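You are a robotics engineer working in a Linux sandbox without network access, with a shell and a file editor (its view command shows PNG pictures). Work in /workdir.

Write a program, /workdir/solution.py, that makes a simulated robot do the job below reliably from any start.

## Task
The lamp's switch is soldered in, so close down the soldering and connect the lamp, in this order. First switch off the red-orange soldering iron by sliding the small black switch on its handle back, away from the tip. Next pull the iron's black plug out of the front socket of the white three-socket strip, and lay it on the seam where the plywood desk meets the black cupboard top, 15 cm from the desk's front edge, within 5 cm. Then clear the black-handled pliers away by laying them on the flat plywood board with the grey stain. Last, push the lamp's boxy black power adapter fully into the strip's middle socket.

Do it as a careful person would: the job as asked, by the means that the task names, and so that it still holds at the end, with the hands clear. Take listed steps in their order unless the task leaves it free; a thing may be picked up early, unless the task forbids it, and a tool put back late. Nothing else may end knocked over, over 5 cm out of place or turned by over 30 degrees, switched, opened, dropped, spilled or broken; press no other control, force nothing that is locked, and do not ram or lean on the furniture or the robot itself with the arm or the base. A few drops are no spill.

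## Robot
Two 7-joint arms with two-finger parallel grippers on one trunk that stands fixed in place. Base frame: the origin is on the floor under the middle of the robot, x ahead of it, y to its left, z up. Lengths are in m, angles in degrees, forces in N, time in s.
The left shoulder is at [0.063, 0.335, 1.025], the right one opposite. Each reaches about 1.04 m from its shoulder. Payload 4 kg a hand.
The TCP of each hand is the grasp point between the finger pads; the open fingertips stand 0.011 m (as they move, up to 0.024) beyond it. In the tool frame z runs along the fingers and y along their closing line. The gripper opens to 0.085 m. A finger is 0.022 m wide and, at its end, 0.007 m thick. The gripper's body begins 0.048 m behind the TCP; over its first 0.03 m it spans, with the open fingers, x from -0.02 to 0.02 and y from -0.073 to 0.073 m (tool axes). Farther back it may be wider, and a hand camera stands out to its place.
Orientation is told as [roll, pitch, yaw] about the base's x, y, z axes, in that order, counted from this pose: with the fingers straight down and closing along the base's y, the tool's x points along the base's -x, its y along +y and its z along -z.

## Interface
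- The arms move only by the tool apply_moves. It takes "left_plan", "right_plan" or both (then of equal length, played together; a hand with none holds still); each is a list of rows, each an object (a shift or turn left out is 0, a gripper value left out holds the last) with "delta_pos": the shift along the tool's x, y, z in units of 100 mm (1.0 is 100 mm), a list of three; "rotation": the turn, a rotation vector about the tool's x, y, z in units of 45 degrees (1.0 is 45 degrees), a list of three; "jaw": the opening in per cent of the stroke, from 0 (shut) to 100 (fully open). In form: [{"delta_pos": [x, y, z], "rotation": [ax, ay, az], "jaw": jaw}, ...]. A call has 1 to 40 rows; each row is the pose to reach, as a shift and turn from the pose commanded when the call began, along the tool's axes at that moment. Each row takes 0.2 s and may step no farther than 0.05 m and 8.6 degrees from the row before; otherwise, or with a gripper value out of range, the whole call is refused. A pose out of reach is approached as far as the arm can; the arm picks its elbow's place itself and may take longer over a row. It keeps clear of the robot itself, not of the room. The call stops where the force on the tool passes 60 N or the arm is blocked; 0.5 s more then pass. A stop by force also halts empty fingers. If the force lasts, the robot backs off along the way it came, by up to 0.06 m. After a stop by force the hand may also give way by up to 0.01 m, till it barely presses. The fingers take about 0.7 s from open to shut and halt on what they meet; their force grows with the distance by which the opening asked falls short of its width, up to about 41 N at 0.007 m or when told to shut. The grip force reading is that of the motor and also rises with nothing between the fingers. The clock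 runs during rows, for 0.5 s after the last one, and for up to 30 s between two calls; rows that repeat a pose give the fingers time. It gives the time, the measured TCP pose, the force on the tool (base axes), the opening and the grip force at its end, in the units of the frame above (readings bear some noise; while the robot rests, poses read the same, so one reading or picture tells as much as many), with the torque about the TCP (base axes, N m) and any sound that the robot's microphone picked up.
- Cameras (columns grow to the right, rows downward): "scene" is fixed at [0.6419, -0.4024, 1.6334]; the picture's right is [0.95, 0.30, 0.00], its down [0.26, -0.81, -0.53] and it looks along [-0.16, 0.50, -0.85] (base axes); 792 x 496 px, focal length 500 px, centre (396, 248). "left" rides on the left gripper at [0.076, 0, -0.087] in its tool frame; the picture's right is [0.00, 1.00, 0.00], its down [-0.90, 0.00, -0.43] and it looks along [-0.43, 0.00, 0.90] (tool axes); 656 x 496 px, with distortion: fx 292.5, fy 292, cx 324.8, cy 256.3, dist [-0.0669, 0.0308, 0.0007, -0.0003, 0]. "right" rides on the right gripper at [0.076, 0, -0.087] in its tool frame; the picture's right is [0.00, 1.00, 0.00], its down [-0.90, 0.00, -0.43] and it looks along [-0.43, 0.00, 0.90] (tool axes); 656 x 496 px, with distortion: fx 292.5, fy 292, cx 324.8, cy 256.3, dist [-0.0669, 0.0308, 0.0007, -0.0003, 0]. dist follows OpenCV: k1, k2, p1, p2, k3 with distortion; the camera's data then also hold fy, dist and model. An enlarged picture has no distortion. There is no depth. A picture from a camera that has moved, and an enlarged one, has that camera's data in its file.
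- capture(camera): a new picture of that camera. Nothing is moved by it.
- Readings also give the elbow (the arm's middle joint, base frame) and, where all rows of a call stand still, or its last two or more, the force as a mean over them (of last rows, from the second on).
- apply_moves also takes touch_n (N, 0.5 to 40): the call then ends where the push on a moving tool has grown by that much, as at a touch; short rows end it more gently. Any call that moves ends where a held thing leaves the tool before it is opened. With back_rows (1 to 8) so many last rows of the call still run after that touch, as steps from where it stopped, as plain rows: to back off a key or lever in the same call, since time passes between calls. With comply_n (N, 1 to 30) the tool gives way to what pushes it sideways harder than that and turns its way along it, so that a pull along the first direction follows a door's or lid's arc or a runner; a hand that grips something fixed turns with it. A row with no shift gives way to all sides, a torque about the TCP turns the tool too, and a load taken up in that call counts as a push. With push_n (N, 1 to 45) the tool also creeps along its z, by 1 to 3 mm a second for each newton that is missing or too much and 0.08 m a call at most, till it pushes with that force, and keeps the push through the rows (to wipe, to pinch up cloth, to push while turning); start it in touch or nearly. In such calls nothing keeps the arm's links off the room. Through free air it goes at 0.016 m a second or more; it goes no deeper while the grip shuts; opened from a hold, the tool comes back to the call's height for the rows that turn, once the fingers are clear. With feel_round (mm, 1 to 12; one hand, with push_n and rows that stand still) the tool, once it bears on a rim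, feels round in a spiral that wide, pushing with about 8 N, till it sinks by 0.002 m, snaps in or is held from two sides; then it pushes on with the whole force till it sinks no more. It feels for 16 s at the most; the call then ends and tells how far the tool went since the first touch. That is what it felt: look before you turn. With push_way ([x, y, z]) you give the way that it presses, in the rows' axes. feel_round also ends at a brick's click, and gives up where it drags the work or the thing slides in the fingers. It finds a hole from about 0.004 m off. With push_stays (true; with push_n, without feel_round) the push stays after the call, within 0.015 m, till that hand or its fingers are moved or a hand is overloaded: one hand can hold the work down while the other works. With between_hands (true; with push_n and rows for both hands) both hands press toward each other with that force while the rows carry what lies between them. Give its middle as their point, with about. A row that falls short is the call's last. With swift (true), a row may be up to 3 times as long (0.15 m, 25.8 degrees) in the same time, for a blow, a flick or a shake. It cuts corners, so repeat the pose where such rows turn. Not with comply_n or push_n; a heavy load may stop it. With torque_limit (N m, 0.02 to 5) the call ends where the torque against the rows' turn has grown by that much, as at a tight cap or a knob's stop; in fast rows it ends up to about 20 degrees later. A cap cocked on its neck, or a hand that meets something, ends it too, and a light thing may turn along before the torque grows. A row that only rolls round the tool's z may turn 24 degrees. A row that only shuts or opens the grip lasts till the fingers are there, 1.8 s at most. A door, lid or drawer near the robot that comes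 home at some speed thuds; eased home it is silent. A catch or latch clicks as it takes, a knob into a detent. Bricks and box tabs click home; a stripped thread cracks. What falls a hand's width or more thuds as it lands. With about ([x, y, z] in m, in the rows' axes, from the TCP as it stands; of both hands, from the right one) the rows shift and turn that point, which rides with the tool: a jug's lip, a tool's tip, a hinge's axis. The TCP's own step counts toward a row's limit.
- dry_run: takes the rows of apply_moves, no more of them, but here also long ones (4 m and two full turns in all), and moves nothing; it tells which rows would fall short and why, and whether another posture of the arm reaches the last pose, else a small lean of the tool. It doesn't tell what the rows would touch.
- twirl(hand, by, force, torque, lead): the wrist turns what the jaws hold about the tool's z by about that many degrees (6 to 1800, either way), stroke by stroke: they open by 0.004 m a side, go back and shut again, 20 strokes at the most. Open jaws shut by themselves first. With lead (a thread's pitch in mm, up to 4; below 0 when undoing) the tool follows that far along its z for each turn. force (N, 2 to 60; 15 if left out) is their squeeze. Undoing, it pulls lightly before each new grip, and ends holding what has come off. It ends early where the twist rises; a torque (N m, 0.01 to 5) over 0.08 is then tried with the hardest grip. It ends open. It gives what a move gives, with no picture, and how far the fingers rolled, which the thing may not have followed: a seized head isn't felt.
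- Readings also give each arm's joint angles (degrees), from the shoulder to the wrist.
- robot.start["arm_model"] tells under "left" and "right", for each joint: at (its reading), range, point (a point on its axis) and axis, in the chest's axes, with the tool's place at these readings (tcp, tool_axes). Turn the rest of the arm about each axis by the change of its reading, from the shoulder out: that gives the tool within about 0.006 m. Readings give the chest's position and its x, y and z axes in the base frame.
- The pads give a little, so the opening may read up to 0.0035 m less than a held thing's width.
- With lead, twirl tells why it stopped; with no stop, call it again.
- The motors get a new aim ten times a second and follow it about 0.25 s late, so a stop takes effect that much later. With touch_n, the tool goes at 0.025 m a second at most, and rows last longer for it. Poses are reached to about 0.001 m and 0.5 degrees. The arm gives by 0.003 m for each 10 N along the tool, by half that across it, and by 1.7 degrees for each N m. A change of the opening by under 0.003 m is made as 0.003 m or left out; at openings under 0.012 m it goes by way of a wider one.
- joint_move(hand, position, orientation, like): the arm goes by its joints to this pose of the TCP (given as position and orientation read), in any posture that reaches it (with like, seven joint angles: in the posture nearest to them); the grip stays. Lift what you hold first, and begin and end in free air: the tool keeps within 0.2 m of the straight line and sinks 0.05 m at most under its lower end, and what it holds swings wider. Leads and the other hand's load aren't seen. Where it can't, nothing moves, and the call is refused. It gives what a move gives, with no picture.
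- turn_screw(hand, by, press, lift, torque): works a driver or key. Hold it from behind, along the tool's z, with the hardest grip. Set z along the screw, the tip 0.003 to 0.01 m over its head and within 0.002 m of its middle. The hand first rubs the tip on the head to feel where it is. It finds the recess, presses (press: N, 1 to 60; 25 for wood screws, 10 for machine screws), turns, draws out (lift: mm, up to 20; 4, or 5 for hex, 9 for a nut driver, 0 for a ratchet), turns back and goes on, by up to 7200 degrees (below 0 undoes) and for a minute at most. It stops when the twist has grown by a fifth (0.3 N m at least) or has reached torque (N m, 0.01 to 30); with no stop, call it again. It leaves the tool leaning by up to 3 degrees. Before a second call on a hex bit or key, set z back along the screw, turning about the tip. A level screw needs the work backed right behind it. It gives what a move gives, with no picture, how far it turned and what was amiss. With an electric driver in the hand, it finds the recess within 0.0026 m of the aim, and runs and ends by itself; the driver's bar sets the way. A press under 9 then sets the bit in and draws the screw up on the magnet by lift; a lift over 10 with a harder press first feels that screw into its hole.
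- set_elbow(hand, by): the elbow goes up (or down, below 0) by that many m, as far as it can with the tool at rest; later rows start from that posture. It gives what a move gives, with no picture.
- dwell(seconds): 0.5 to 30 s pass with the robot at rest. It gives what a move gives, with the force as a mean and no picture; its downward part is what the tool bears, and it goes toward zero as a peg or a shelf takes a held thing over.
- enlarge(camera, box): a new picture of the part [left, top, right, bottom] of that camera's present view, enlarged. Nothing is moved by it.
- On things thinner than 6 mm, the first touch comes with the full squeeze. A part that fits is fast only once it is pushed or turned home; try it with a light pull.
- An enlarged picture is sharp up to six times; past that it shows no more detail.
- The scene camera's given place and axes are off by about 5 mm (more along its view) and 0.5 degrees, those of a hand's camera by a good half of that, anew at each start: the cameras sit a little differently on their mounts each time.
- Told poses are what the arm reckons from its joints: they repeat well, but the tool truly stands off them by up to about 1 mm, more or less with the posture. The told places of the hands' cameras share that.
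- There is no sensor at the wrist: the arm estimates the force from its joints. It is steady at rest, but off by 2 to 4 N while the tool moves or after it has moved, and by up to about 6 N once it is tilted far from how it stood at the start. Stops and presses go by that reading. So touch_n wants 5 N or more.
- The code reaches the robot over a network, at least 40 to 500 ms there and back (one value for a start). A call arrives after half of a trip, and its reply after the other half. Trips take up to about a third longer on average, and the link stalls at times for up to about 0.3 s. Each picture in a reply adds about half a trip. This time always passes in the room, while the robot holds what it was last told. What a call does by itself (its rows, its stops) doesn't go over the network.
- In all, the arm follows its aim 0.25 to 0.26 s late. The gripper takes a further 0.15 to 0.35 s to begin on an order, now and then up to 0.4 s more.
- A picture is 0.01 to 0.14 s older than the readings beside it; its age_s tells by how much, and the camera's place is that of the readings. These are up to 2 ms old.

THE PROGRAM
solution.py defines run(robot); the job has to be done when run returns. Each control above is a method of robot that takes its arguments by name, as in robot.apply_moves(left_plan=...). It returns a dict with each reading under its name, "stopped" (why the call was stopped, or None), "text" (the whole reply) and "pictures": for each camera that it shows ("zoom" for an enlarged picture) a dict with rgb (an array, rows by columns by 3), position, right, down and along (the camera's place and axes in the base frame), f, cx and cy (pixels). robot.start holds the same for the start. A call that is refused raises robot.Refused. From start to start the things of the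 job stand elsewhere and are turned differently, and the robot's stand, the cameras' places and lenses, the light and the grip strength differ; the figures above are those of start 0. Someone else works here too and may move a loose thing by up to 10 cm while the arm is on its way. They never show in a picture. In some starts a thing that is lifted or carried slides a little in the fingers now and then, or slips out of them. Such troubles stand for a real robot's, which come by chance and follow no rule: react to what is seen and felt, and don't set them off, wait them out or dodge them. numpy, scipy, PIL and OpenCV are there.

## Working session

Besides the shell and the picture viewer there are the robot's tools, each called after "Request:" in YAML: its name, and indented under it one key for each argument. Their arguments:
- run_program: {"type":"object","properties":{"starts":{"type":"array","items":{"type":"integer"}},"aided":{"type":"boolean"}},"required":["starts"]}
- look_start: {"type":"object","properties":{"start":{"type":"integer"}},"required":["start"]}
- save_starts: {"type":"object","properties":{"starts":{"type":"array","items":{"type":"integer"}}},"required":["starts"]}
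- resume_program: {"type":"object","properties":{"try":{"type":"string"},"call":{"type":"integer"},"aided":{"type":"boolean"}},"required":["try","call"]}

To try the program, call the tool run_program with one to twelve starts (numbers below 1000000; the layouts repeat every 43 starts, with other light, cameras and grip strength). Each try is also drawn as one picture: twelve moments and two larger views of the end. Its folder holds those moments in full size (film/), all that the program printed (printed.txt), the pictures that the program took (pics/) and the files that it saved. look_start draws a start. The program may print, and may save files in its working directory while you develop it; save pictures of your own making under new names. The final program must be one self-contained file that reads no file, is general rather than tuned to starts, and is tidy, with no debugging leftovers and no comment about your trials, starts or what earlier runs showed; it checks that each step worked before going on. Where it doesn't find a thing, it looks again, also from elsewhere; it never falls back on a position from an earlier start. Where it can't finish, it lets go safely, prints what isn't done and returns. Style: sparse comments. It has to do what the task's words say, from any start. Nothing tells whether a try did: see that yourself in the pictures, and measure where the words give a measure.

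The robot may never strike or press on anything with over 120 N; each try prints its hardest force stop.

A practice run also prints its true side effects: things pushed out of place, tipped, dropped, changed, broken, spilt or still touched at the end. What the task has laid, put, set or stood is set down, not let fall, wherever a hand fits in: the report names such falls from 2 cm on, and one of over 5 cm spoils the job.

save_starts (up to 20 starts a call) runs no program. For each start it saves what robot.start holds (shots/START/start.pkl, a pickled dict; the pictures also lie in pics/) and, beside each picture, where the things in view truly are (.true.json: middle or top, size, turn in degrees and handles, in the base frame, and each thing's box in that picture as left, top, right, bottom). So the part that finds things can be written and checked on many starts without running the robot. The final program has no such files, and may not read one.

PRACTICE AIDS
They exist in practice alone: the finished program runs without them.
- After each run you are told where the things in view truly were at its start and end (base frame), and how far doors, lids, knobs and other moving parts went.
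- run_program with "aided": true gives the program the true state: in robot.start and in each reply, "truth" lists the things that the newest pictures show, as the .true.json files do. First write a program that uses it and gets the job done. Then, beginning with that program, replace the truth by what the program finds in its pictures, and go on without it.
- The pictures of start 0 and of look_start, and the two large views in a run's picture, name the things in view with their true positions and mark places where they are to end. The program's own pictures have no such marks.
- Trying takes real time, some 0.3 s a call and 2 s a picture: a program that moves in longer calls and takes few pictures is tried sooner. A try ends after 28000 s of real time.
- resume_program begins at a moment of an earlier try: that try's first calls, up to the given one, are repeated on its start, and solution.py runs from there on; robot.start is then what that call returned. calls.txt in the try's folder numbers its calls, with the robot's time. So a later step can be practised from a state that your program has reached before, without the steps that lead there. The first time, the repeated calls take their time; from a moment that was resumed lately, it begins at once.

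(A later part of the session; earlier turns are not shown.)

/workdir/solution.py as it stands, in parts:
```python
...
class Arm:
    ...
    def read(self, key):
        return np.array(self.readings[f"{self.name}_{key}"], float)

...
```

Request:
run_program:
  starts: [112,113,114,115,116,117,118,119,120,121,122,123]

```text
start 112: the program ran to its end; ended at 375 s after 194 calls; force stops 0; side effects: none; picture: runs/028_start112/film.png
truly, at the start (base frame, m): soldering iron switch middle [0.468, -0.054, 0.784], slid to 0.007 (shut 0.0, open 0.007); soldering iron plug middle [0.655, 0.26, 0.783], turned -180.0 degrees; flat-nose pliers middle [0.574, -0.299, 0.756], turned -90.0 degrees; plywood offcut middle [0.73, 0.02, 0.759], turned -90.0 degrees; lamp power adapter middle [0.516, 0.225, 0.77], turned -58.0 degrees; socket middle [0.745, 0.26, 0.776], turned 180.0 degrees; wired switch rocker middle [0.442, -0.229, 0.765], turned to -8.0 degrees (shut -8.0, open 8.0); wired rocker switch middle [0.448, -0.222, 0.759], turned -36.0 degrees; switch wire middle [0.485, -0.194, 0.755]; lamp return wire middle [0.483, -0.189, 0.754]; threaded heat-shrink sleeve middle [0.509, -0.189, 0.757], turned -147.0 degrees; wooden stick middle [0.51, -0.49, 0.752], turned -76.0 degrees
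truly, at the end (base frame, m): soldering iron switch middle [0.469, -0.047, 0.784], slid to -0.0 (shut 0.0, open 0.007); soldering iron plug middle [0.596, 0.182, 0.771], turned 178.0 degrees; flat-nose pliers middle [0.706, 0.017, 0.774], turned -9.0 degrees; plywood offcut middle [0.73, 0.02, 0.759], turned -90.0 degrees; lamp power adapter middle [0.745, 0.26, 0.786], turned 0.0 degrees; socket middle [0.745, 0.26, 0.776], turned 180.0 degrees; wired switch rocker middle [0.445, -0.232, 0.766], turned to -8.0 degrees (shut -8.0, open 8.0); wired rocker switch middle [0.449, -0.224, 0.759], turned -34.0 degrees; soldering iron cord middle [0.564, 0.354, 0.756]; switch wire middle [0.485, -0.194, 0.754]; lamp return wire middle [0.484, -0.19, 0.756]; threaded heat-shrink sleeve middle [0.509, -0.19, 0.755], turned -148.0 degrees; threaded heat-shrink sleeve middle [0.505, -0.186, 0.752], turned -165.0 degrees; lamp lead fork middle [0.527, -0.172, 0.755], turned -131.0 degrees; supply return wire middle [0.427, -0.206, 0.747]; threaded heat-shrink sleeve middle [0.424, -0.222, 0.74], turned 165.0 degrees
truly, parts that move: soldering iron switch slides from 0 (shut) to 7 (open) mm: 7 at the start, -0 to 7 on the way, -0 at the end; wired switch rocker turns from -8 (shut) to 8 (open) degrees: -8 at the start, -8 to -8 on the way, -8 at the end; pliers handle turns from 0 (shut) to 44 (open) degrees: 41 at the start, 38.9 to 41 on the way, 38.9 at the end; heat gun switch slides from 0 (shut) to 9 (open) mm: 0 at the start, 0 to 0 on the way, 0 at the end

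start 113: the program ran to its end; ended at 316 s after 197 calls; force stops 0; side effects: none; picture: runs/028_start113/film.png
truly, at the start (base frame, m): soldering iron switch middle [0.418, -0.004, 0.784], slid to 0.007 (shut 0.0, open 0.007); soldering iron plug middle [0.605, 0.31, 0.783], turned -180.0 degrees; flat-nose pliers middle [0.524, -0.249, 0.756], turned -90.0 degrees; plywood offcut middle [0.68, 0.07, 0.759], turned -90.0 degrees; lamp power adapter middle [0.466, 0.275, 0.77], turned -58.0 degrees; socket middle [0.695, 0.31, 0.776], turned 180.0 degrees; solder spool middle [0.524, -0.043, 0.763], turned -20.0 degrees; loose heat-shrink sleeve middle [0.563, -0.106, 0.752], turned -18.0 degrees; lamp lead fork middle [0.477, -0.121, 0.756], turned -131.0 degrees; threaded heat-shrink sleeve middle [0.459, -0.139, 0.757], turned -147.0 degrees; threaded heat-shrink sleeve middle [0.455, -0.135, 0.753], turned -164.0 degrees; switch wire middle [0.435, -0.144, 0.755]; lamp return wire middle [0.433, -0.139, 0.754]; solder wire middle [0.51, 0.016, 0.751]; soldering iron middle [0.42, 0.011, 0.766], turned -96.0 degrees; wired switch rocker middle [0.392, -0.179, 0.765], turned to -8.0 degrees (shut -8.0, open 8.0)
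truly, at the end (base frame, m): soldering iron switch middle [0.418, 0.003, 0.784], slid to -0.0 (shut 0.0, open 0.007); soldering iron plug middle [0.542, 0.237, 0.771], turned 177.0 degrees; flat-nose pliers middle [0.658, 0.067, 0.774], turned -9.0 degrees; plywood offcut middle [0.68, 0.07, 0.759], turned -90.0 degrees; lamp power adapter middle [0.695, 0.31, 0.786], turned 0.0 degrees; socket middle [0.695, 0.31, 0.776], turned 180.0 degrees; soldering iron cord middle [0.512, 0.405, 0.756]; wired switch rocker middle [0.396, -0.182, 0.766], turned to -8.0 degrees (shut -8.0, open 8.0); wired rocker switch middle [0.4, -0.174, 0.76], turned -34.0 degrees; spare rocker switch middle [0.556, -0.45, 0.76], turned -65.0 degrees; wooden stick middle [0.46, -0.44, 0.752], turned -76.0 degrees; threaded heat-shrink sleeve middle [0.459, -0.14, 0.755], turned -148.0 degrees; switch wire middle [0.436, -0.144, 0.755]; lamp return wire middle [0.434, -0.139, 0.756]; threaded heat-shrink sleeve middle [0.455, -0.135, 0.752], turned -165.0 degrees; lamp lead fork middle [0.477, -0.121, 0.755], turned -131.0 degrees
truly, parts that move: soldering iron switch slides from 0 (shut) to 7 (open) mm: 7 at the start, -0 to 7 on the way, -0 at the end; wired switch rocker turns from -8 (shut) to 8 (open) degrees: -8 at the start, -8 to -8 on the way, -8 at the end; pliers handle turns from 0 (shut) to 44 (open) degrees: 41 at the start, 40.8 to 41 on the way, 40.8 at the end; spare switch rocker turns from -8 (shut) to 8 (open) degrees: -8 at the start, -8 to -8 on the way, -8 at the end; heat gun switch slides from 0 (shut) to 9 (open) mm: 0 at the start, 0 to 0 on the way, 0 at the end

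start 114: the program ran to its end; ended at 356 s after 220 calls; force stops 0; side effects: none; picture: runs/028_start114/film.png
truly, at the start (base frame, m): soldering iron switch middle [0.468, 0.046, 0.784], slid to 0.007 (shut 0.0, open 0.007); soldering iron plug middle [0.655, 0.36, 0.783], turned -180.0 degrees; flat-nose pliers middle [0.574, -0.199, 0.756], turned -90.0 degrees; plywood offcut middle [0.73, 0.12, 0.759], turned -90.0 degrees; lamp power adapter middle [0.516, 0.325, 0.77], turned -58.0 degrees; socket middle [0.745, 0.36, 0.776], turned 180.0 degrees; wired switch rocker middle [0.442, -0.129, 0.765], turned to -8.0 degrees (shut -8.0, open 8.0); switch wire middle [0.485, -0.094, 0.755]; lamp return wire middle [0.483, -0.089, 0.754]; threaded heat-shrink sleeve middle [0.509, -0.089, 0.757], turned -147.0 degrees; wired rocker switch middle [0.448, -0.122, 0.759], turned -36.0 degrees; twisted wire joint middle [0.433, -0.088, 0.751], turned 134.0 degrees; lamp lead fork middle [0.527, -0.071, 0.756], turned -131.0 degrees; threaded heat-shrink sleeve middle [0.505, -0.085, 0.753], turned -164.0 degrees; soldering iron middle [0.47, 0.061, 0.766], turned -96.0 degrees; solder spool middle [0.574, 0.007, 0.763], turned -20.0 degrees
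truly, at the end (base frame, m): soldering iron switch middle [0.468, 0.053, 0.784], slid to -0.0 (shut 0.0, open 0.007); soldering iron plug middle [0.592, 0.287, 0.771], turned 177.0 degrees; flat-nose pliers middle [0.705, 0.121, 0.774], turned -9.0 degrees; plywood offcut middle [0.73, 0.12, 0.759], turned -90.0 degrees; lamp power adapter middle [0.745, 0.36, 0.786], turned 0.0 degrees; socket middle [0.745, 0.36, 0.776], turned 180.0 degrees; wooden stick middle [0.51, -0.39, 0.752], turned -76.0 degrees; spare switch rocker middle [0.597, -0.404, 0.762], turned to -8.0 degrees (shut -8.0, open 8.0); spare rocker switch middle [0.606, -0.4, 0.76], turned -65.0 degrees; wired switch rocker middle [0.443, -0.13, 0.765], turned to -8.0 degrees (shut -8.0, open 8.0); wired rocker switch middle [0.448, -0.123, 0.759], turned -35.0 degrees; soldering iron cord middle [0.562, 0.456, 0.756]; supply lead middle [0.52, 0.133, 0.739]; switch wire middle [0.485, -0.094, 0.755]; threaded heat-shrink sleeve middle [0.508, -0.09, 0.757], turned -147.0 degrees; soldering iron middle [0.469, 0.06, 0.766], turned -95.0 degrees
truly, parts that move: soldering iron switch slides from 0 (shut) to 7 (open) mm: 7 at the start, -0 to 7 on the way, -0 at the end; wired switch rocker turns from -8 (shut) to 8 (open) degrees: -8 at the start, -8 to -8 on the way, -8 at the end; pliers handle turns from 0 (shut) to 44 (open) degrees: 41 at the start, 39.3 to 41 on the way, 39.3 at the end; spare switch rocker turns from -8 (shut) to 8 (open) degrees: -8 at the start, -8 to -8 on the way, -8 at the end; heat gun switch slides from 0 (shut) to 9 (open) mm: 0 at the start, 0 to 0 on the way, 0 at the end

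start 115: the program ran to its end; ended at 329 s after 195 calls; force stops 0; side effects: none; picture: runs/028_start115/film.png
truly, at the start (base frame, m): soldering iron switch middle [0.468, -0.004, 0.784], slid to 0.007 (shut 0.0, open 0.007); soldering iron plug middle [0.655, 0.31, 0.783], turned 180.0 degrees; flat-nose pliers middle [0.573, -0.249, 0.756], turned -90.0 degrees; plywood offcut middle [0.73, 0.07, 0.759], turned -90.0 degrees; lamp power adapter middle [0.516, 0.275, 0.77], turned -58.0 degrees; socket middle [0.745, 0.31, 0.776], turned 180.0 degrees; wired switch rocker middle [0.442, -0.179, 0.765], turned to -8.0 degrees (shut -8.0, open 8.0); wired rocker switch middle [0.448, -0.172, 0.759], turned -36.0 degrees; switch wire middle [0.485, -0.144, 0.755]; lamp return wire middle [0.483, -0.139, 0.754]; threaded heat-shrink sleeve middle [0.508, -0.14, 0.757], turned -147.0 degrees; threaded heat-shrink sleeve middle [0.505, -0.136, 0.753], turned -164.0 degrees; soldering iron cord middle [0.576, 0.436, 0.757]; lamp lead fork middle [0.527, -0.121, 0.756], turned -131.0 degrees; supply return wire middle [0.431, -0.157, 0.737]; soldering iron middle [0.47, 0.011, 0.766], turned -96.0 degrees
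truly, at the end (base frame, m): soldering iron switch middle [0.469, 0.003, 0.784], slid to -0.0 (shut 0.0, open 0.007); soldering iron plug middle [0.599, 0.233, 0.771], turned 178.0 degrees; flat-nose pliers middle [0.706, 0.072, 0.774], turned -9.0 degrees; plywood offcut middle [0.73, 0.07, 0.759], turned -90.0 degrees; lamp power adapter middle [0.745, 0.31, 0.786], turned 0.0 degrees; socket middle [0.745, 0.31, 0.776], turned 180.0 degrees; wired switch rocker middle [0.443, -0.18, 0.765], turned to -8.0 degrees (shut -8.0, open 8.0); wired rocker switch middle [0.448, -0.173, 0.759], turned -36.0 degrees; soldering iron cord middle [0.565, 0.404, 0.756]; wooden stick middle [0.51, -0.44, 0.752], turned -76.0 degrees; switch wire middle [0.485, -0.144, 0.754]; threaded heat-shrink sleeve middle [0.509, -0.141, 0.755], turned -148.0 degrees; lamp return wire middle [0.484, -0.14, 0.755]; threaded heat-shrink sleeve middle [0.506, -0.137, 0.752], turned -164.0 degrees; spare switch rocker middle [0.597, -0.454, 0.762], turned to -8.0 degrees (shut -8.0, open 8.0); spare rocker switch middle [0.606, -0.45, 0.76], turned -65.0 degrees
truly, parts that move: soldering iron switch slides from 0 (shut) to 7 (open) mm: 7 at the start, -0 to 7 on the way, -0 at the end; wired switch rocker turns from -8 (shut) to 8 (open) degrees: -8 at the start, -8 to -8 on the way, -8 at the end; pliers handle turns from 0 (shut) to 44 (open) degrees: 41 at the start, 41 to 41.1 on the way, 41.1 at the end; spare switch rocker turns from -8 (shut) to 8 (open) degrees: -8 at the start, -8 to -8 on the way, -8 at the end; heat gun switch slides from 0 (shut) to 9 (open) mm: 0 at the start, 0 to 0 on the way, 0 at the end

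start 116: the program ran to its end; ended at 475 s after 268 calls; force stops 0; side effects: none; picture: runs/028_start116/film.png
truly, at the start (base frame, m): soldering iron switch middle [0.468, -0.054, 0.784], slid to 0.007 (shut 0.0, open 0.007); soldering iron plug middle [0.655, 0.26, 0.783], turned -180.0 degrees; flat-nose pliers middle [0.574, -0.299, 0.756], turned -90.0 degrees; plywood offcut middle [0.73, 0.02, 0.759], turned -90.0 degrees; lamp power adapter middle [0.516, 0.225, 0.77], turned -58.0 degrees; socket middle [0.745, 0.26, 0.776], turned 180.0 degrees; pliers handle middle [0.568, -0.36, 0.755], turned to 41.0 degrees (shut 0.0, open 44.0); wired switch rocker middle [0.442, -0.229, 0.765], turned to -8.0 degrees (shut -8.0, open 8.0); wired rocker switch middle [0.448, -0.222, 0.759], turned -36.0 degrees; switch wire middle [0.485, -0.194, 0.755]; threaded heat-shrink sleeve middle [0.509, -0.189, 0.757], turned -147.0 degrees; lamp return wire middle [0.483, -0.189, 0.754]; switch feed wire middle [0.437, -0.223, 0.741]; threaded heat-shrink sleeve middle [0.505, -0.185, 0.753], turned -164.0 degrees; wooden stick middle [0.51, -0.49, 0.752], turned -76.0 degrees; twisted wire joint middle [0.433, -0.188, 0.751], turned 134.0 degrees
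truly, at the end (base frame, m): soldering iron switch middle [0.468, -0.047, 0.784], slid to -0.0 (shut 0.0, open 0.007); soldering iron plug middle [0.595, 0.187, 0.771], turned 176.0 degrees; flat-nose pliers middle [0.706, 0.023, 0.774], turned -9.0 degrees; plywood offcut middle [0.73, 0.02, 0.759], turned -90.0 degrees; lamp power adapter middle [0.766, 0.257, 0.8], turned 100.0 degrees; socket middle [0.745, 0.26, 0.776], turned 180.0 degrees; soldering iron cord middle [0.563, 0.356, 0.756]; lamp lead fork middle [0.5, -0.154, 0.766], turned -160.0 degrees; threaded heat-shrink sleeve middle [0.477, -0.16, 0.755], turned -179.0 degrees; supply lead middle [0.516, 0.191, 0.742]; threaded heat-shrink sleeve middle [0.474, -0.153, 0.754], turned 170.0 degrees; lamp return wire middle [0.456, -0.147, 0.752]; switch wire middle [0.456, -0.151, 0.747]; loose heat-shrink sleeve middle [0.613, -0.156, 0.752], turned -18.0 degrees; wooden stick middle [0.51, -0.49, 0.752], turned -76.0 degrees; solder spool middle [0.574, -0.093, 0.763], turned -20.0 degrees
truly, parts that move: soldering iron switch slides from 0 (shut) to 7 (open) mm: 7 at the start, -0 to 7 on the way, -0 at the end; pliers handle turns from 0 (shut) to 44 (open) degrees: 41 at the start, 40.9 to 41.5 on the way, 41.1 at the end; wired switch rocker turns from -8 (shut) to 8 (open) degrees: -8 at the start, -8 to -8 on the way, -8 at the end; heat gun switch slides from 0 (shut) to 9 (open) mm: 0 at the start, 0 to 0 on the way, 0 at the end; pine drawer slides from 0 (shut) to 360 (open) mm: 0 at the start, 0 to 0 on the way, 0 at the end
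Stopped, as the adapter can't be seen. Not done: plugging the lamp's adapter into the middle socket.

start 117: the program ran to its end; ended at 328 s after 196 calls; force stops 0; side effects: none; picture: runs/028_start117/film.png
truly, at the start (base frame, m): soldering iron switch middle [0.418, -0.004, 0.784], slid to 0.007 (shut 0.0, open 0.007); soldering iron plug middle [0.605, 0.31, 0.783], turned 180.0 degrees; flat-nose pliers middle [0.523, -0.249, 0.756], turned -90.0 degrees; plywood offcut middle [0.68, 0.07, 0.759], turned -90.0 degrees; lamp power adapter middle [0.466, 0.275, 0.77], turned -58.0 degrees; socket middle [0.695, 0.31, 0.776], turned 180.0 degrees; soldering iron cord middle [0.526, 0.436, 0.757]; soldering iron middle [0.42, 0.011, 0.766], turned -96.0 degrees; heat gun plug middle [0.785, 0.31, 0.783], turned 180.0 degrees; wired switch rocker middle [0.392, -0.179, 0.765], turned to -8.0 degrees (shut -8.0, open 8.0); lamp return wire middle [0.433, -0.139, 0.754]; switch wire middle [0.435, -0.144, 0.755]; wired rocker switch middle [0.398, -0.172, 0.759], turned -36.0 degrees; threaded heat-shrink sleeve middle [0.458, -0.14, 0.757], turned -147.0 degrees; lamp lead fork middle [0.477, -0.121, 0.756], turned -131.0 degrees; solder spool middle [0.524, -0.043, 0.763], turned -20.0 degrees
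truly, at the end (base frame, m): soldering iron switch middle [0.418, 0.003, 0.784], slid to -0.0 (shut 0.0, open 0.007); soldering iron plug middle [0.545, 0.236, 0.771], turned 177.0 degrees; flat-nose pliers middle [0.66, 0.068, 0.774], turned -11.0 degrees; plywood offcut middle [0.68, 0.07, 0.759], turned -90.0 degrees; lamp power adapter middle [0.695, 0.31, 0.786], turned 0.0 degrees; socket middle [0.695, 0.31, 0.776], turned 180.0 degrees; soldering iron cord middle [0.513, 0.405, 0.756]; wired switch rocker middle [0.394, -0.181, 0.766], turned to -8.0 degrees (shut -8.0, open 8.0); wired rocker switch middle [0.398, -0.173, 0.759], turned -35.0 degrees; spare rocker switch middle [0.556, -0.45, 0.76], turned -65.0 degrees; wooden stick middle [0.46, -0.44, 0.752], turned -76.0 degrees; threaded heat-shrink sleeve middle [0.459, -0.14, 0.755], turned -148.0 degrees; switch wire middle [0.435, -0.144, 0.755]; lamp return wire middle [0.433, -0.14, 0.756]; threaded heat-shrink sleeve middle [0.454, -0.136, 0.752], turned -166.0 degrees; lamp lead fork middle [0.477, -0.122, 0.755], turned -131.0 degrees
truly, parts that move: soldering iron switch slides from 0 (shut) to 7 (open) mm: 7 at the start, -0 to 7 on the way, -0 at the end; wired switch rocker turns from -8 (shut) to 8 (open) degrees: -8 at the start, -8 to -8 on the way, -8 at the end; pliers handle turns from 0 (shut) to 44 (open) degrees: 41 at the start, 41 to 42.3 on the way, 42.1 at the end; spare switch rocker turns from -8 (shut) to 8 (open) degrees: -8 at the start, -8 to -8 on the way, -8 at the end; heat gun switch slides from 0 (shut) to 9 (open) mm: 0 at the start, 0 to 0 on the way, 0 at the end

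start 118: the program ran to its end; ended at 339 s after 189 calls; force stops 0; side effects: none; picture: runs/028_start118/film.png
truly, at the start (base frame, m): soldering iron switch middle [0.468, 0.046, 0.784], slid to 0.007 (shut 0.0, open 0.007); soldering iron plug middle [0.655, 0.36, 0.783], turned 180.0 degrees; flat-nose pliers middle [0.573, -0.199, 0.756], turned -90.0 degrees; plywood offcut middle [0.73, 0.12, 0.759], turned -90.0 degrees; lamp power adapter middle [0.516, 0.325, 0.77], turned -58.0 degrees; socket middle [0.745, 0.36, 0.776], turned 180.0 degrees; wired switch rocker middle [0.442, -0.129, 0.765], turned to -8.0 degrees (shut -8.0, open 8.0); wired rocker switch middle [0.448, -0.122, 0.759], turned -36.0 degrees; lamp return wire middle [0.483, -0.089, 0.754]; switch wire middle [0.485, -0.094, 0.755]; soldering iron middle [0.47, 0.061, 0.766], turned -96.0 degrees; threaded heat-shrink sleeve middle [0.509, -0.09, 0.757], turned -147.0 degrees; supply return wire middle [0.431, -0.107, 0.737]; switch feed wire middle [0.437, -0.123, 0.741]; threaded heat-shrink sleeve middle [0.505, -0.086, 0.753], turned -164.0 degrees; lamp lead fork middle [0.527, -0.071, 0.756], turned -131.0 degrees
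truly, at the end (base frame, m): soldering iron switch middle [0.468, 0.053, 0.784], slid to -0.0 (shut 0.0, open 0.007); soldering iron plug middle [0.595, 0.287, 0.771], turned 179.0 degrees; flat-nose pliers middle [0.704, 0.12, 0.774], turned -9.0 degrees; plywood offcut middle [0.73, 0.12, 0.759], turned -90.0 degrees; lamp power adapter middle [0.745, 0.36, 0.786], turned 0.0 degrees; socket middle [0.745, 0.36, 0.776], turned 180.0 degrees; wooden stick middle [0.51, -0.39, 0.752], turned -76.0 degrees; spare switch rocker middle [0.597, -0.404, 0.762], turned to -8.0 degrees (shut -8.0, open 8.0); spare rocker switch middle [0.606, -0.4, 0.76], turned -65.0 degrees; wired switch rocker middle [0.439, -0.129, 0.763], turned to -8.0 degrees (shut -8.0, open 8.0); soldering iron cord middle [0.563, 0.455, 0.756]; wired rocker switch middle [0.445, -0.122, 0.757], turned -37.0 degrees; supply lead middle [0.519, 0.133, 0.737]; soldering iron middle [0.469, 0.06, 0.766], turned -95.0 degrees; threaded heat-shrink sleeve middle [0.507, -0.091, 0.757], turned -150.0 degrees; switch wire middle [0.484, -0.094, 0.754]
truly, parts that move: soldering iron switch slides from 0 (shut) to 7 (open) mm: 7 at the start, -0 to 7 on the way, -0 at the end; wired switch rocker turns from -8 (shut) to 8 (open) degrees: -8 at the start, -8 to -8 on the way, -8 at the end; pliers handle turns from 0 (shut) to 44 (open) degrees: 41 at the start, 38.3 to 41 on the way, 38.9 at the end; spare switch rocker turns from -8 (shut) to 8 (open) degrees: -8 at the start, -8 to -8 on the way, -8 at the end; heat gun switch slides from 0 (shut) to 9 (open) mm: 0 at the start, 0 to 0 on the way, 0 at the end

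start 119: the program ran to its end; ended at 346 s after 211 calls; force stops 0; side effects: none; picture: runs/028_start119/film.png
truly, at the start (base frame, m): soldering iron switch middle [0.468, -0.004, 0.784], slid to 0.007 (shut 0.0, open 0.007); soldering iron plug middle [0.655, 0.31, 0.783], turned 180.0 degrees; flat-nose pliers middle [0.573, -0.249, 0.756], turned -90.0 degrees; plywood offcut middle [0.73, 0.07, 0.759], turned -90.0 degrees; lamp power adapter middle [0.516, 0.275, 0.77], turned -58.0 degrees; socket middle [0.745, 0.31, 0.776], turned 180.0 degrees; soldering iron cord middle [0.576, 0.436, 0.757]; wired switch rocker middle [0.442, -0.179, 0.765], turned to -8.0 degrees (shut -8.0, open 8.0); wired rocker switch middle [0.448, -0.172, 0.759], turned -36.0 degrees; switch wire middle [0.485, -0.144, 0.755]; lamp return wire middle [0.483, -0.139, 0.754]; threaded heat-shrink sleeve middle [0.508, -0.14, 0.757], turned -147.0 degrees; lamp lead fork middle [0.527, -0.121, 0.756], turned -131.0 degrees; threaded heat-shrink sleeve middle [0.505, -0.136, 0.753], turned -164.0 degrees; soldering iron middle [0.47, 0.011, 0.766], turned -96.0 degrees; solder spool middle [0.574, -0.043, 0.763], turned -20.0 degrees
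truly, at the end (base frame, m): soldering iron switch middle [0.467, 0.002, 0.784], slid to -0.0 (shut 0.0, open 0.007); soldering iron plug middle [0.592, 0.237, 0.771], turned 178.0 degrees; flat-nose pliers middle [0.709, 0.065, 0.774], turned -10.0 degrees; plywood offcut middle [0.73, 0.07, 0.759], turned -90.0 degrees; lamp power adapter middle [0.745, 0.31, 0.786], turned 0.0 degrees; socket middle [0.745, 0.31, 0.776], turned 180.0 degrees; wired switch rocker middle [0.443, -0.18, 0.766], turned to -8.0 degrees (shut -8.0, open 8.0); wired rocker switch middle [0.448, -0.173, 0.759], turned -35.0 degrees; soldering iron cord middle [0.561, 0.405, 0.756]; wooden stick middle [0.51, -0.44, 0.752], turned -76.0 degrees; threaded heat-shrink sleeve middle [0.509, -0.14, 0.757], turned -146.0 degrees; switch wire middle [0.485, -0.144, 0.755]; lamp return wire middle [0.483, -0.139, 0.755]; spare switch rocker middle [0.597, -0.454, 0.762], turned to -8.0 degrees (shut -8.0, open 8.0); threaded heat-shrink sleeve middle [0.505, -0.136, 0.752], turned -165.0 degrees; spare rocker switch middle [0.606, -0.45, 0.76], turned -65.0 degrees
truly, parts that move: soldering iron switch slides from 0 (shut) to 7 (open) mm: 7 at the start, -0 to 7 on the way, -0 at the end; wired switch rocker turns from -8 (shut) to 8 (open) degrees: -8 at the start, -8 to -8 on the way, -8 at the end; pliers handle turns from 0 (shut) to 44 (open) degrees: 41 at the start, 40.8 to 41.3 on the way, 41.3 at the end; spare switch rocker turns from -8 (shut) to 8 (open) degrees: -8 at the start, -8 to -8 on the way, -8 at the end; heat gun switch slides from 0 (shut) to 9 (open) mm: 0 at the start, 0 to 0 on the way, 0 at the end

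start 120: the program ran to its end; ended at 341 s after 191 calls; force stops 0; side effects: none; picture: runs/028_start120/film.png
truly, at the start (base frame, m): soldering iron switch middle [0.418, -0.004, 0.784], slid to 0.007 (shut 0.0, open 0.007); soldering iron plug middle [0.605, 0.31, 0.783], turned 180.0 degrees; flat-nose pliers middle [0.523, -0.249, 0.756], turned -90.0 degrees; plywood offcut middle [0.68, 0.07, 0.759], turned -90.0 degrees; lamp power adapter middle [0.466, 0.275, 0.77], turned -58.0 degrees; socket middle [0.695, 0.31, 0.776], turned 180.0 degrees; solder spool middle [0.524, -0.043, 0.763], turned -20.0 degrees; soldering iron middle [0.42, 0.011, 0.766], turned -96.0 degrees; soldering iron cord middle [0.526, 0.436, 0.757]; lamp lead fork middle [0.477, -0.121, 0.756], turned -131.0 degrees; threaded heat-shrink sleeve middle [0.458, -0.14, 0.757], turned -147.0 degrees; solder wire middle [0.51, 0.016, 0.751]; threaded heat-shrink sleeve middle [0.455, -0.136, 0.753], turned -164.0 degrees; lamp return wire middle [0.433, -0.139, 0.754]; switch wire middle [0.435, -0.144, 0.755]; twisted wire joint middle [0.383, -0.138, 0.751], turned 134.0 degrees
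truly, at the end (base frame, m): soldering iron switch middle [0.419, 0.003, 0.784], slid to 0.0 (shut 0.0, open 0.007); soldering iron plug middle [0.55, 0.24, 0.771], turned 178.0 degrees; flat-nose pliers middle [0.657, 0.073, 0.774], turned -11.0 degrees; plywood offcut middle [0.68, 0.07, 0.759], turned -90.0 degrees; lamp power adapter middle [0.695, 0.31, 0.786], turned 0.0 degrees; socket middle [0.695, 0.31, 0.776], turned 180.0 degrees; soldering iron cord middle [0.515, 0.407, 0.756]; wired switch rocker middle [0.395, -0.182, 0.766], turned to -8.0 degrees (shut -8.0, open 8.0); wired rocker switch middle [0.399, -0.174, 0.759], turned -34.0 degrees; spare rocker switch middle [0.556, -0.45, 0.76], turned -65.0 degrees; wooden stick middle [0.46, -0.44, 0.752], turned -76.0 degrees; threaded heat-shrink sleeve middle [0.459, -0.14, 0.755], turned -148.0 degrees; switch wire middle [0.435, -0.144, 0.755]; lamp return wire middle [0.434, -0.14, 0.756]; threaded heat-shrink sleeve middle [0.455, -0.136, 0.752], turned -165.0 degrees; lamp lead fork middle [0.477, -0.122, 0.755], turned -131.0 degrees
truly, parts that move: soldering iron switch slides from 0 (shut) to 7 (open) mm: 7 at the start, -0 to 7 on the way, 0 at the end; pliers handle turns from 0 (shut) to 44 (open) degrees: 41 at the start, 39.9 to 41 on the way, 39.9 at the end; wired switch rocker turns from -8 (shut) to 8 (open) degrees: -8 at the start, -8 to -8 on the way, -8 at the end; spare switch rocker turns from -8 (shut) to 8 (open) degrees: -8 at the start, -8 to -8 on the way, -8 at the end; heat gun switch slides from 0 (shut) to 9 (open) mm: 0 at the start, 0 to 0 on the way, 0 at the end

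start 121: the program ran to its end; ended at 410 s after 254 calls; force stops 0; side effects: none; picture: runs/028_start121/film.png
truly, at the start (base frame, m): soldering iron switch middle [0.468, 0.046, 0.784], slid to 0.007 (shut 0.0, open 0.007); soldering iron plug middle [0.655, 0.36, 0.783], turned 180.0 degrees; flat-nose pliers middle [0.573, -0.199, 0.756], turned -90.0 degrees; plywood offcut middle [0.73, 0.12, 0.759], turned -90.0 degrees; lamp power adapter middle [0.516, 0.325, 0.77], turned -58.0 degrees; socket middle [0.745, 0.36, 0.776], turned 180.0 degrees; wired switch rocker middle [0.442, -0.129, 0.765], turned to -8.0 degrees (shut -8.0, open 8.0); wired rocker switch middle [0.448, -0.122, 0.759], turned -36.0 degrees; soldering iron middle [0.47, 0.061, 0.766], turned -96.0 degrees; lamp return wire middle [0.483, -0.089, 0.754]; switch wire middle [0.485, -0.094, 0.755]; threaded heat-shrink sleeve middle [0.509, -0.09, 0.757], turned -147.0 degrees; supply return wire middle [0.431, -0.107, 0.737]; threaded heat-shrink sleeve middle [0.505, -0.086, 0.753], turned -164.0 degrees; switch feed wire middle [0.437, -0.123, 0.741]; lamp lead fork middle [0.527, -0.071, 0.756], turned -131.0 degrees
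truly, at the end (base frame, m): soldering iron switch middle [0.47, 0.053, 0.784], slid to -0.0 (shut 0.0, open 0.007); soldering iron plug middle [0.597, 0.28, 0.771], turned 177.0 degrees; flat-nose pliers middle [0.707, 0.122, 0.774], turned -10.0 degrees; plywood offcut middle [0.73, 0.12, 0.759], turned -90.0 degrees; lamp power adapter middle [0.745, 0.36, 0.786], turned 0.0 degrees; socket middle [0.745, 0.36, 0.776], turned 180.0 degrees; wooden stick middle [0.51, -0.39, 0.752], turned -76.0 degrees; spare switch rocker middle [0.597, -0.404, 0.762], turned to -8.0 degrees (shut -8.0, open 8.0); spare rocker switch middle [0.606, -0.4, 0.76], turned -65.0 degrees; wired switch rocker middle [0.445, -0.132, 0.766], turned to -8.0 degrees (shut -8.0, open 8.0); soldering iron cord middle [0.564, 0.452, 0.756]; wired rocker switch middle [0.449, -0.124, 0.759], turned -34.0 degrees; supply lead middle [0.52, 0.131, 0.739]; soldering iron middle [0.471, 0.06, 0.766], turned -97.0 degrees; switch wire middle [0.485, -0.094, 0.754]; threaded heat-shrink sleeve middle [0.509, -0.09, 0.755], turned -148.0 degrees
truly, parts that move: soldering iron switch slides from 0 (shut) to 7 (open) mm: 7 at the start, -0 to 7 on the way, -0 at the end; wired switch rocker turns from -8 (shut) to 8 (open) degrees: -8 at the start, -8 to -8 on the way, -8 at the end; pliers handle turns from 0 (shut) to 44 (open) degrees: 41 at the start, 39.6 to 41.5 on the way, 40.4 at the end; spare switch rocker turns from -8 (shut) to 8 (open) degrees: -8 at the start, -8 to -8 on the way, -8 at the end; heat gun switch slides from 0 (shut) to 9 (open) mm: 0 at the start, 0 to 0 on the way, 0 at the end

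start 122: the program ran to its end; ended at 412 s after 207 calls; force stops 0; side effects: none; picture: runs/028_start122/film.png
truly, at the start (base frame, m): soldering iron switch middle [0.468, -0.004, 0.784], slid to 0.007 (shut 0.0, open 0.007); soldering iron plug middle [0.655, 0.31, 0.783], turned -180.0 degrees; flat-nose pliers middle [0.574, -0.249, 0.756], turned -90.0 degrees; plywood offcut middle [0.73, 0.07, 0.759], turned -90.0 degrees; lamp power adapter middle [0.516, 0.275, 0.77], turned -58.0 degrees; socket middle [0.745, 0.31, 0.776], turned 180.0 degrees; soldering iron middle [0.47, 0.011, 0.766], turned -96.0 degrees; wired switch rocker middle [0.442, -0.179, 0.765], turned to -8.0 degrees (shut -8.0, open 8.0); wired rocker switch middle [0.448, -0.172, 0.759], turned -36.0 degrees; lamp return wire middle [0.483, -0.139, 0.754]; switch wire middle [0.485, -0.144, 0.755]; supply return wire middle [0.431, -0.157, 0.737]; threaded heat-shrink sleeve middle [0.509, -0.139, 0.757], turned -147.0 degrees; threaded heat-shrink sleeve middle [0.505, -0.135, 0.753], turned -164.0 degrees; lamp lead fork middle [0.527, -0.121, 0.756], turned -131.0 degrees; threaded heat-shrink sleeve middle [0.429, -0.174, 0.732], turned 165.0 degrees
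truly, at the end (base frame, m): soldering iron switch middle [0.469, 0.003, 0.784], slid to -0.0 (shut 0.0, open 0.007); soldering iron plug middle [0.6, 0.235, 0.771], turned 178.0 degrees; flat-nose pliers middle [0.704, 0.074, 0.774], turned -9.0 degrees; plywood offcut middle [0.73, 0.07, 0.759], turned -90.0 degrees; lamp power adapter middle [0.745, 0.31, 0.787], turned 0.0 degrees; socket middle [0.745, 0.31, 0.776], turned 180.0 degrees; wired switch rocker middle [0.443, -0.18, 0.766], turned to -8.0 degrees (shut -8.0, open 8.0); wired rocker switch middle [0.448, -0.173, 0.759], turned -35.0 degrees; soldering iron cord middle [0.565, 0.405, 0.756]; wooden stick middle [0.51, -0.44, 0.752], turned -76.0 degrees; threaded heat-shrink sleeve middle [0.509, -0.14, 0.757], turned -146.0 degrees; switch wire middle [0.485, -0.144, 0.755]; lamp return wire middle [0.483, -0.139, 0.756]; threaded heat-shrink sleeve middle [0.505, -0.136, 0.752], turned -166.0 degrees; spare switch rocker middle [0.597, -0.454, 0.762], turned to -8.0 degrees (shut -8.0, open 8.0); spare rocker switch middle [0.606, -0.45, 0.76], turned -65.0 degrees
truly, parts that move: soldering iron switch slides from 0 (shut) to 7 (open) mm: 7 at the start, -0 to 7 on the way, -0 at the end; wired switch rocker turns from -8 (shut) to 8 (open) degrees: -8 at the start, -8 to -8 on the way, -8 at the end; pliers handle turns from 0 (shut) to 44 (open) degrees: 41 at the start, 40.7 to 41.6 on the way, 41.6 at the end; spare switch rocker turns from -8 (shut) to 8 (open) degrees: -8 at the start, -8 to -8 on the way, -8 at the end; heat gun switch slides from 0 (shut) to 9 (open) mm: 0 at the start, 0 to 0 on the way, 0 at the end

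start 123: the program ran to its end; ended at 330 s after 190 calls; force stops 0; side effects: none; picture: runs/028_start123/film.png
truly, at the start (base frame, m): soldering iron switch middle [0.418, -0.004, 0.784], slid to 0.007 (shut 0.0, open 0.007); soldering iron plug middle [0.605, 0.31, 0.783], turned -180.0 degrees; flat-nose pliers middle [0.524, -0.249, 0.756], turned -90.0 degrees; plywood offcut middle [0.68, 0.07, 0.759], turned -90.0 degrees; lamp power adapter middle [0.466, 0.275, 0.77], turned -58.0 degrees; socket middle [0.695, 0.31, 0.776], turned 180.0 degrees; soldering iron middle [0.42, 0.011, 0.766], turned -96.0 degrees; soldering iron cord middle [0.526, 0.436, 0.757]; lamp return wire middle [0.433, -0.139, 0.754]; switch wire middle [0.435, -0.144, 0.755]; solder spool middle [0.524, -0.043, 0.763], turned -20.0 degrees; wired switch rocker middle [0.392, -0.179, 0.765], turned to -8.0 degrees (shut -8.0, open 8.0); threaded heat-shrink sleeve middle [0.459, -0.139, 0.757], turned -147.0 degrees; lamp lead fork middle [0.477, -0.121, 0.756], turned -131.0 degrees; wired rocker switch middle [0.398, -0.172, 0.759], turned -36.0 degrees; threaded heat-shrink sleeve middle [0.455, -0.135, 0.753], turned -164.0 degrees
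truly, at the end (base frame, m): soldering iron switch middle [0.418, 0.003, 0.784], slid to 0.0 (shut 0.0, open 0.007); soldering iron plug middle [0.548, 0.234, 0.771], turned 177.0 degrees; flat-nose pliers middle [0.656, 0.079, 0.774], turned -10.0 degrees; plywood offcut middle [0.68, 0.07, 0.759], turned -90.0 degrees; lamp power adapter middle [0.695, 0.31, 0.786], turned 0.0 degrees; socket middle [0.695, 0.31, 0.776], turned 180.0 degrees; soldering iron cord middle [0.518, 0.404, 0.756]; wired switch rocker middle [0.394, -0.18, 0.766], turned to -8.0 degrees (shut -8.0, open 8.0); wired rocker switch middle [0.398, -0.173, 0.759], turned -35.0 degrees; spare rocker switch middle [0.556, -0.45, 0.76], turned -65.0 degrees; wooden stick middle [0.46, -0.44, 0.752], turned -76.0 degrees; threaded heat-shrink sleeve middle [0.459, -0.14, 0.755], turned -148.0 degrees; switch wire middle [0.436, -0.144, 0.754]; lamp return wire middle [0.434, -0.14, 0.755]; threaded heat-shrink sleeve middle [0.455, -0.136, 0.752], turned -165.0 degrees; lamp lead fork middle [0.478, -0.122, 0.754], turned -131.0 degrees
truly, parts that move: soldering iron switch slides from 0 (shut) to 7 (open) mm: 7 at the start, -0 to 7 on the way, 0 at the end; wired switch rocker turns from -8 (shut) to 8 (open) degrees: -8 at the start, -8 to -8 on the way, -8 at the end; pliers handle turns from 0 (shut) to 44 (open) degrees: 41 at the start, 41 to 42.1 on the way, 41.8 at the end; spare switch rocker turns from -8 (shut) to 8 (open) degrees: -8 at the start, -8 to -8 on the way, -8 at the end; heat gun switch slides from 0 (shut) to 9 (open) mm: 0 at the start, 0 to 0 on the way, 0 at the end
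```

```bash
cd /workdir && cp solution.py dev/sol_028.py; cat > dev/sm2.py <<'EOF'
import sys,re
for d in sys.argv[1:]:
    L=open(d+'/log.txt').read().split('\n'); out=[]; step=''
    for i,l in enumerate(L):
        if l.startswith('=='): step=l[3:]
        elif l.startswith('MISSED'): out.append(f'{l[:50]}@{i}')
        elif l.startswith('NOTE plug'):
            m=re.match(r'NOTE plug (\S+) .*\[\S+, (\S+), \S+\]\) rank (\d+) (?:\[\((\S+),)?',l); out.append(f'P{float(m[1]):.2f}/{m[4]}'+('' if float(m[2])==0 else ' ROLL')+('' if int(m[3])<5 else f' r{m[3]}'))
        elif l.startswith('NOTE pliers') and 'None' not in l: out.append(re.sub(r'np.float64|array|NOTE |\s+','',l))
        elif l.startswith(('gap','NOTE held')): out.append(re.sub(r'(\d\.\d{4})\d+',r'\1',l).replace('NOTE ',''))
        elif l.startswith('NOTE') and 'pliers' not in l: out.append(l[5:])
        elif 'limit' in l or 'blocked' in l or 'left the tool' in l or 'short' in l or 'thud' in l: out.append(f'STOP@{i}({step}): '+l.split('] ')[-1][:70])
    print(d[5:].replace('start',''),' | '.join(out))
EOF
python3 dev/sm2.py runs/028_*
```

```text
028_112 P0.69/0.54 | P0.78/0.53 | P0.66/0.53 | pliers((0.84),([-0.003,-0.,0.])) | held [-1.6 -0.   1.2] | P0.66/0.53 | gap -0.0013 26.4 True
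028_113 P0.69/0.54 | P0.75/0.52 | P0.66/0.54 | pliers((0.83),([-0.004,-0.003,0.])) | held [-1.2 -0.   1.2] | P0.66/0.54 | gap -0.0004 24.9000 True
028_114 P0.70/0.55 | P0.78/0.53 | P0.69/0.55 | pliers((0.84),([0.001,0.001,0.])) | held [-1.2 -0.   2.8] | P0.69/0.55 | gap -0.0014 25.3 True
028_115 P0.70/0.51 | P0.79/0.54 | P0.67/0.55 | pliers((0.84),([0.002,-0.001,0.])) | held [ 1.6  0.  -0.4] | P0.66/0.55 | gap -0.0001 24.0999 True
028_116 P0.71/0.54 r10 | P0.78/0.51 | P0.68/0.55 | pliers((0.82),([0.002,-0.001,0.])) | STOP@159(plug_in): stopped in row 5 (left hand): the held thing left the tool; the comman | MISSED it slipped out of the fingers@160 | held None | MISSED the pins didn't find their holes@199 | held [-6.  -0.  -9.2] | MISSED the left hand didn't get to its place@250 | MISSED the adapter can't be seen@282
028_117 P0.68/0.54 | MISSED the left hand didn't get to its place@89 | P0.75/0.53 | P0.66/0.55 | pliers((0.82),([-0.004,-0.006,0.])) | held [0.8 0.  0.4] | P0.66/0.54 | gap -0.0012 25.0 True
028_118 P0.69/0.51 | P0.76/0.53 | P0.67/0.55 | pliers((0.85),([0.002,-0.002,0.])) | held [ 0.  0. -2.] | P0.68/0.54 | gap -0.0003 33.1999 True
028_119 P0.70/0.52 | P0.78/0.53 | P0.69/0.54 | pliers((0.82),([-0.006,-0.004,0.])) | STOP@159(plug_in): stopped in row 5 (left hand): the held thing left the tool; the comman | MISSED it slipped out of the fingers@160 | held [ 2.   0.  -1.6] | P0.68/0.56 | gap -0.0002 29.7000 True
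028_120 P0.58/0.54 | P0.75/0.53 | P0.65/0.53 | pliers((0.84),([0.001,-0.003,0.])) | held [ 1.6 -0.  -0.4] | P0.64/0.52 | gap 0.0006 32.0 True
028_121 P0.69/0.51 | P0.78/0.54 | MISSED the left hand didn't get to its place@117 | P0.72/0.53 | P0.67/0.55 | STOP@178(clear_pliers): stopped in row 6 (right hand): the held thing left the tool; the comma | MISSED it slipped out of the fingers@179 | pliers((0.84),([-0.001,0.002,0.])) | held [-0.4  0.  -1.6] | P0.66/0.54 | gap -5.8573e-05 27.2 True
028_122 P0.68/0.52 | MISSED the left hand didn't get to its place@82 | P0.72/0.52 | P0.67/0.57 | pliers((0.83),([-0.003,-0.,0.])) | held [-0.8 -0.  -0.4] | P0.67/0.56 | gap 9.8025e-05 31.5999 True
028_123 P0.70/0.49 | P0.78/0.56 | P0.67/0.55 | pliers((0.82),([-0.006,0.002,0.])) | held [-0.4  0.   1.6] | P0.67/0.56 | gap -0.0002 25.4 True
```

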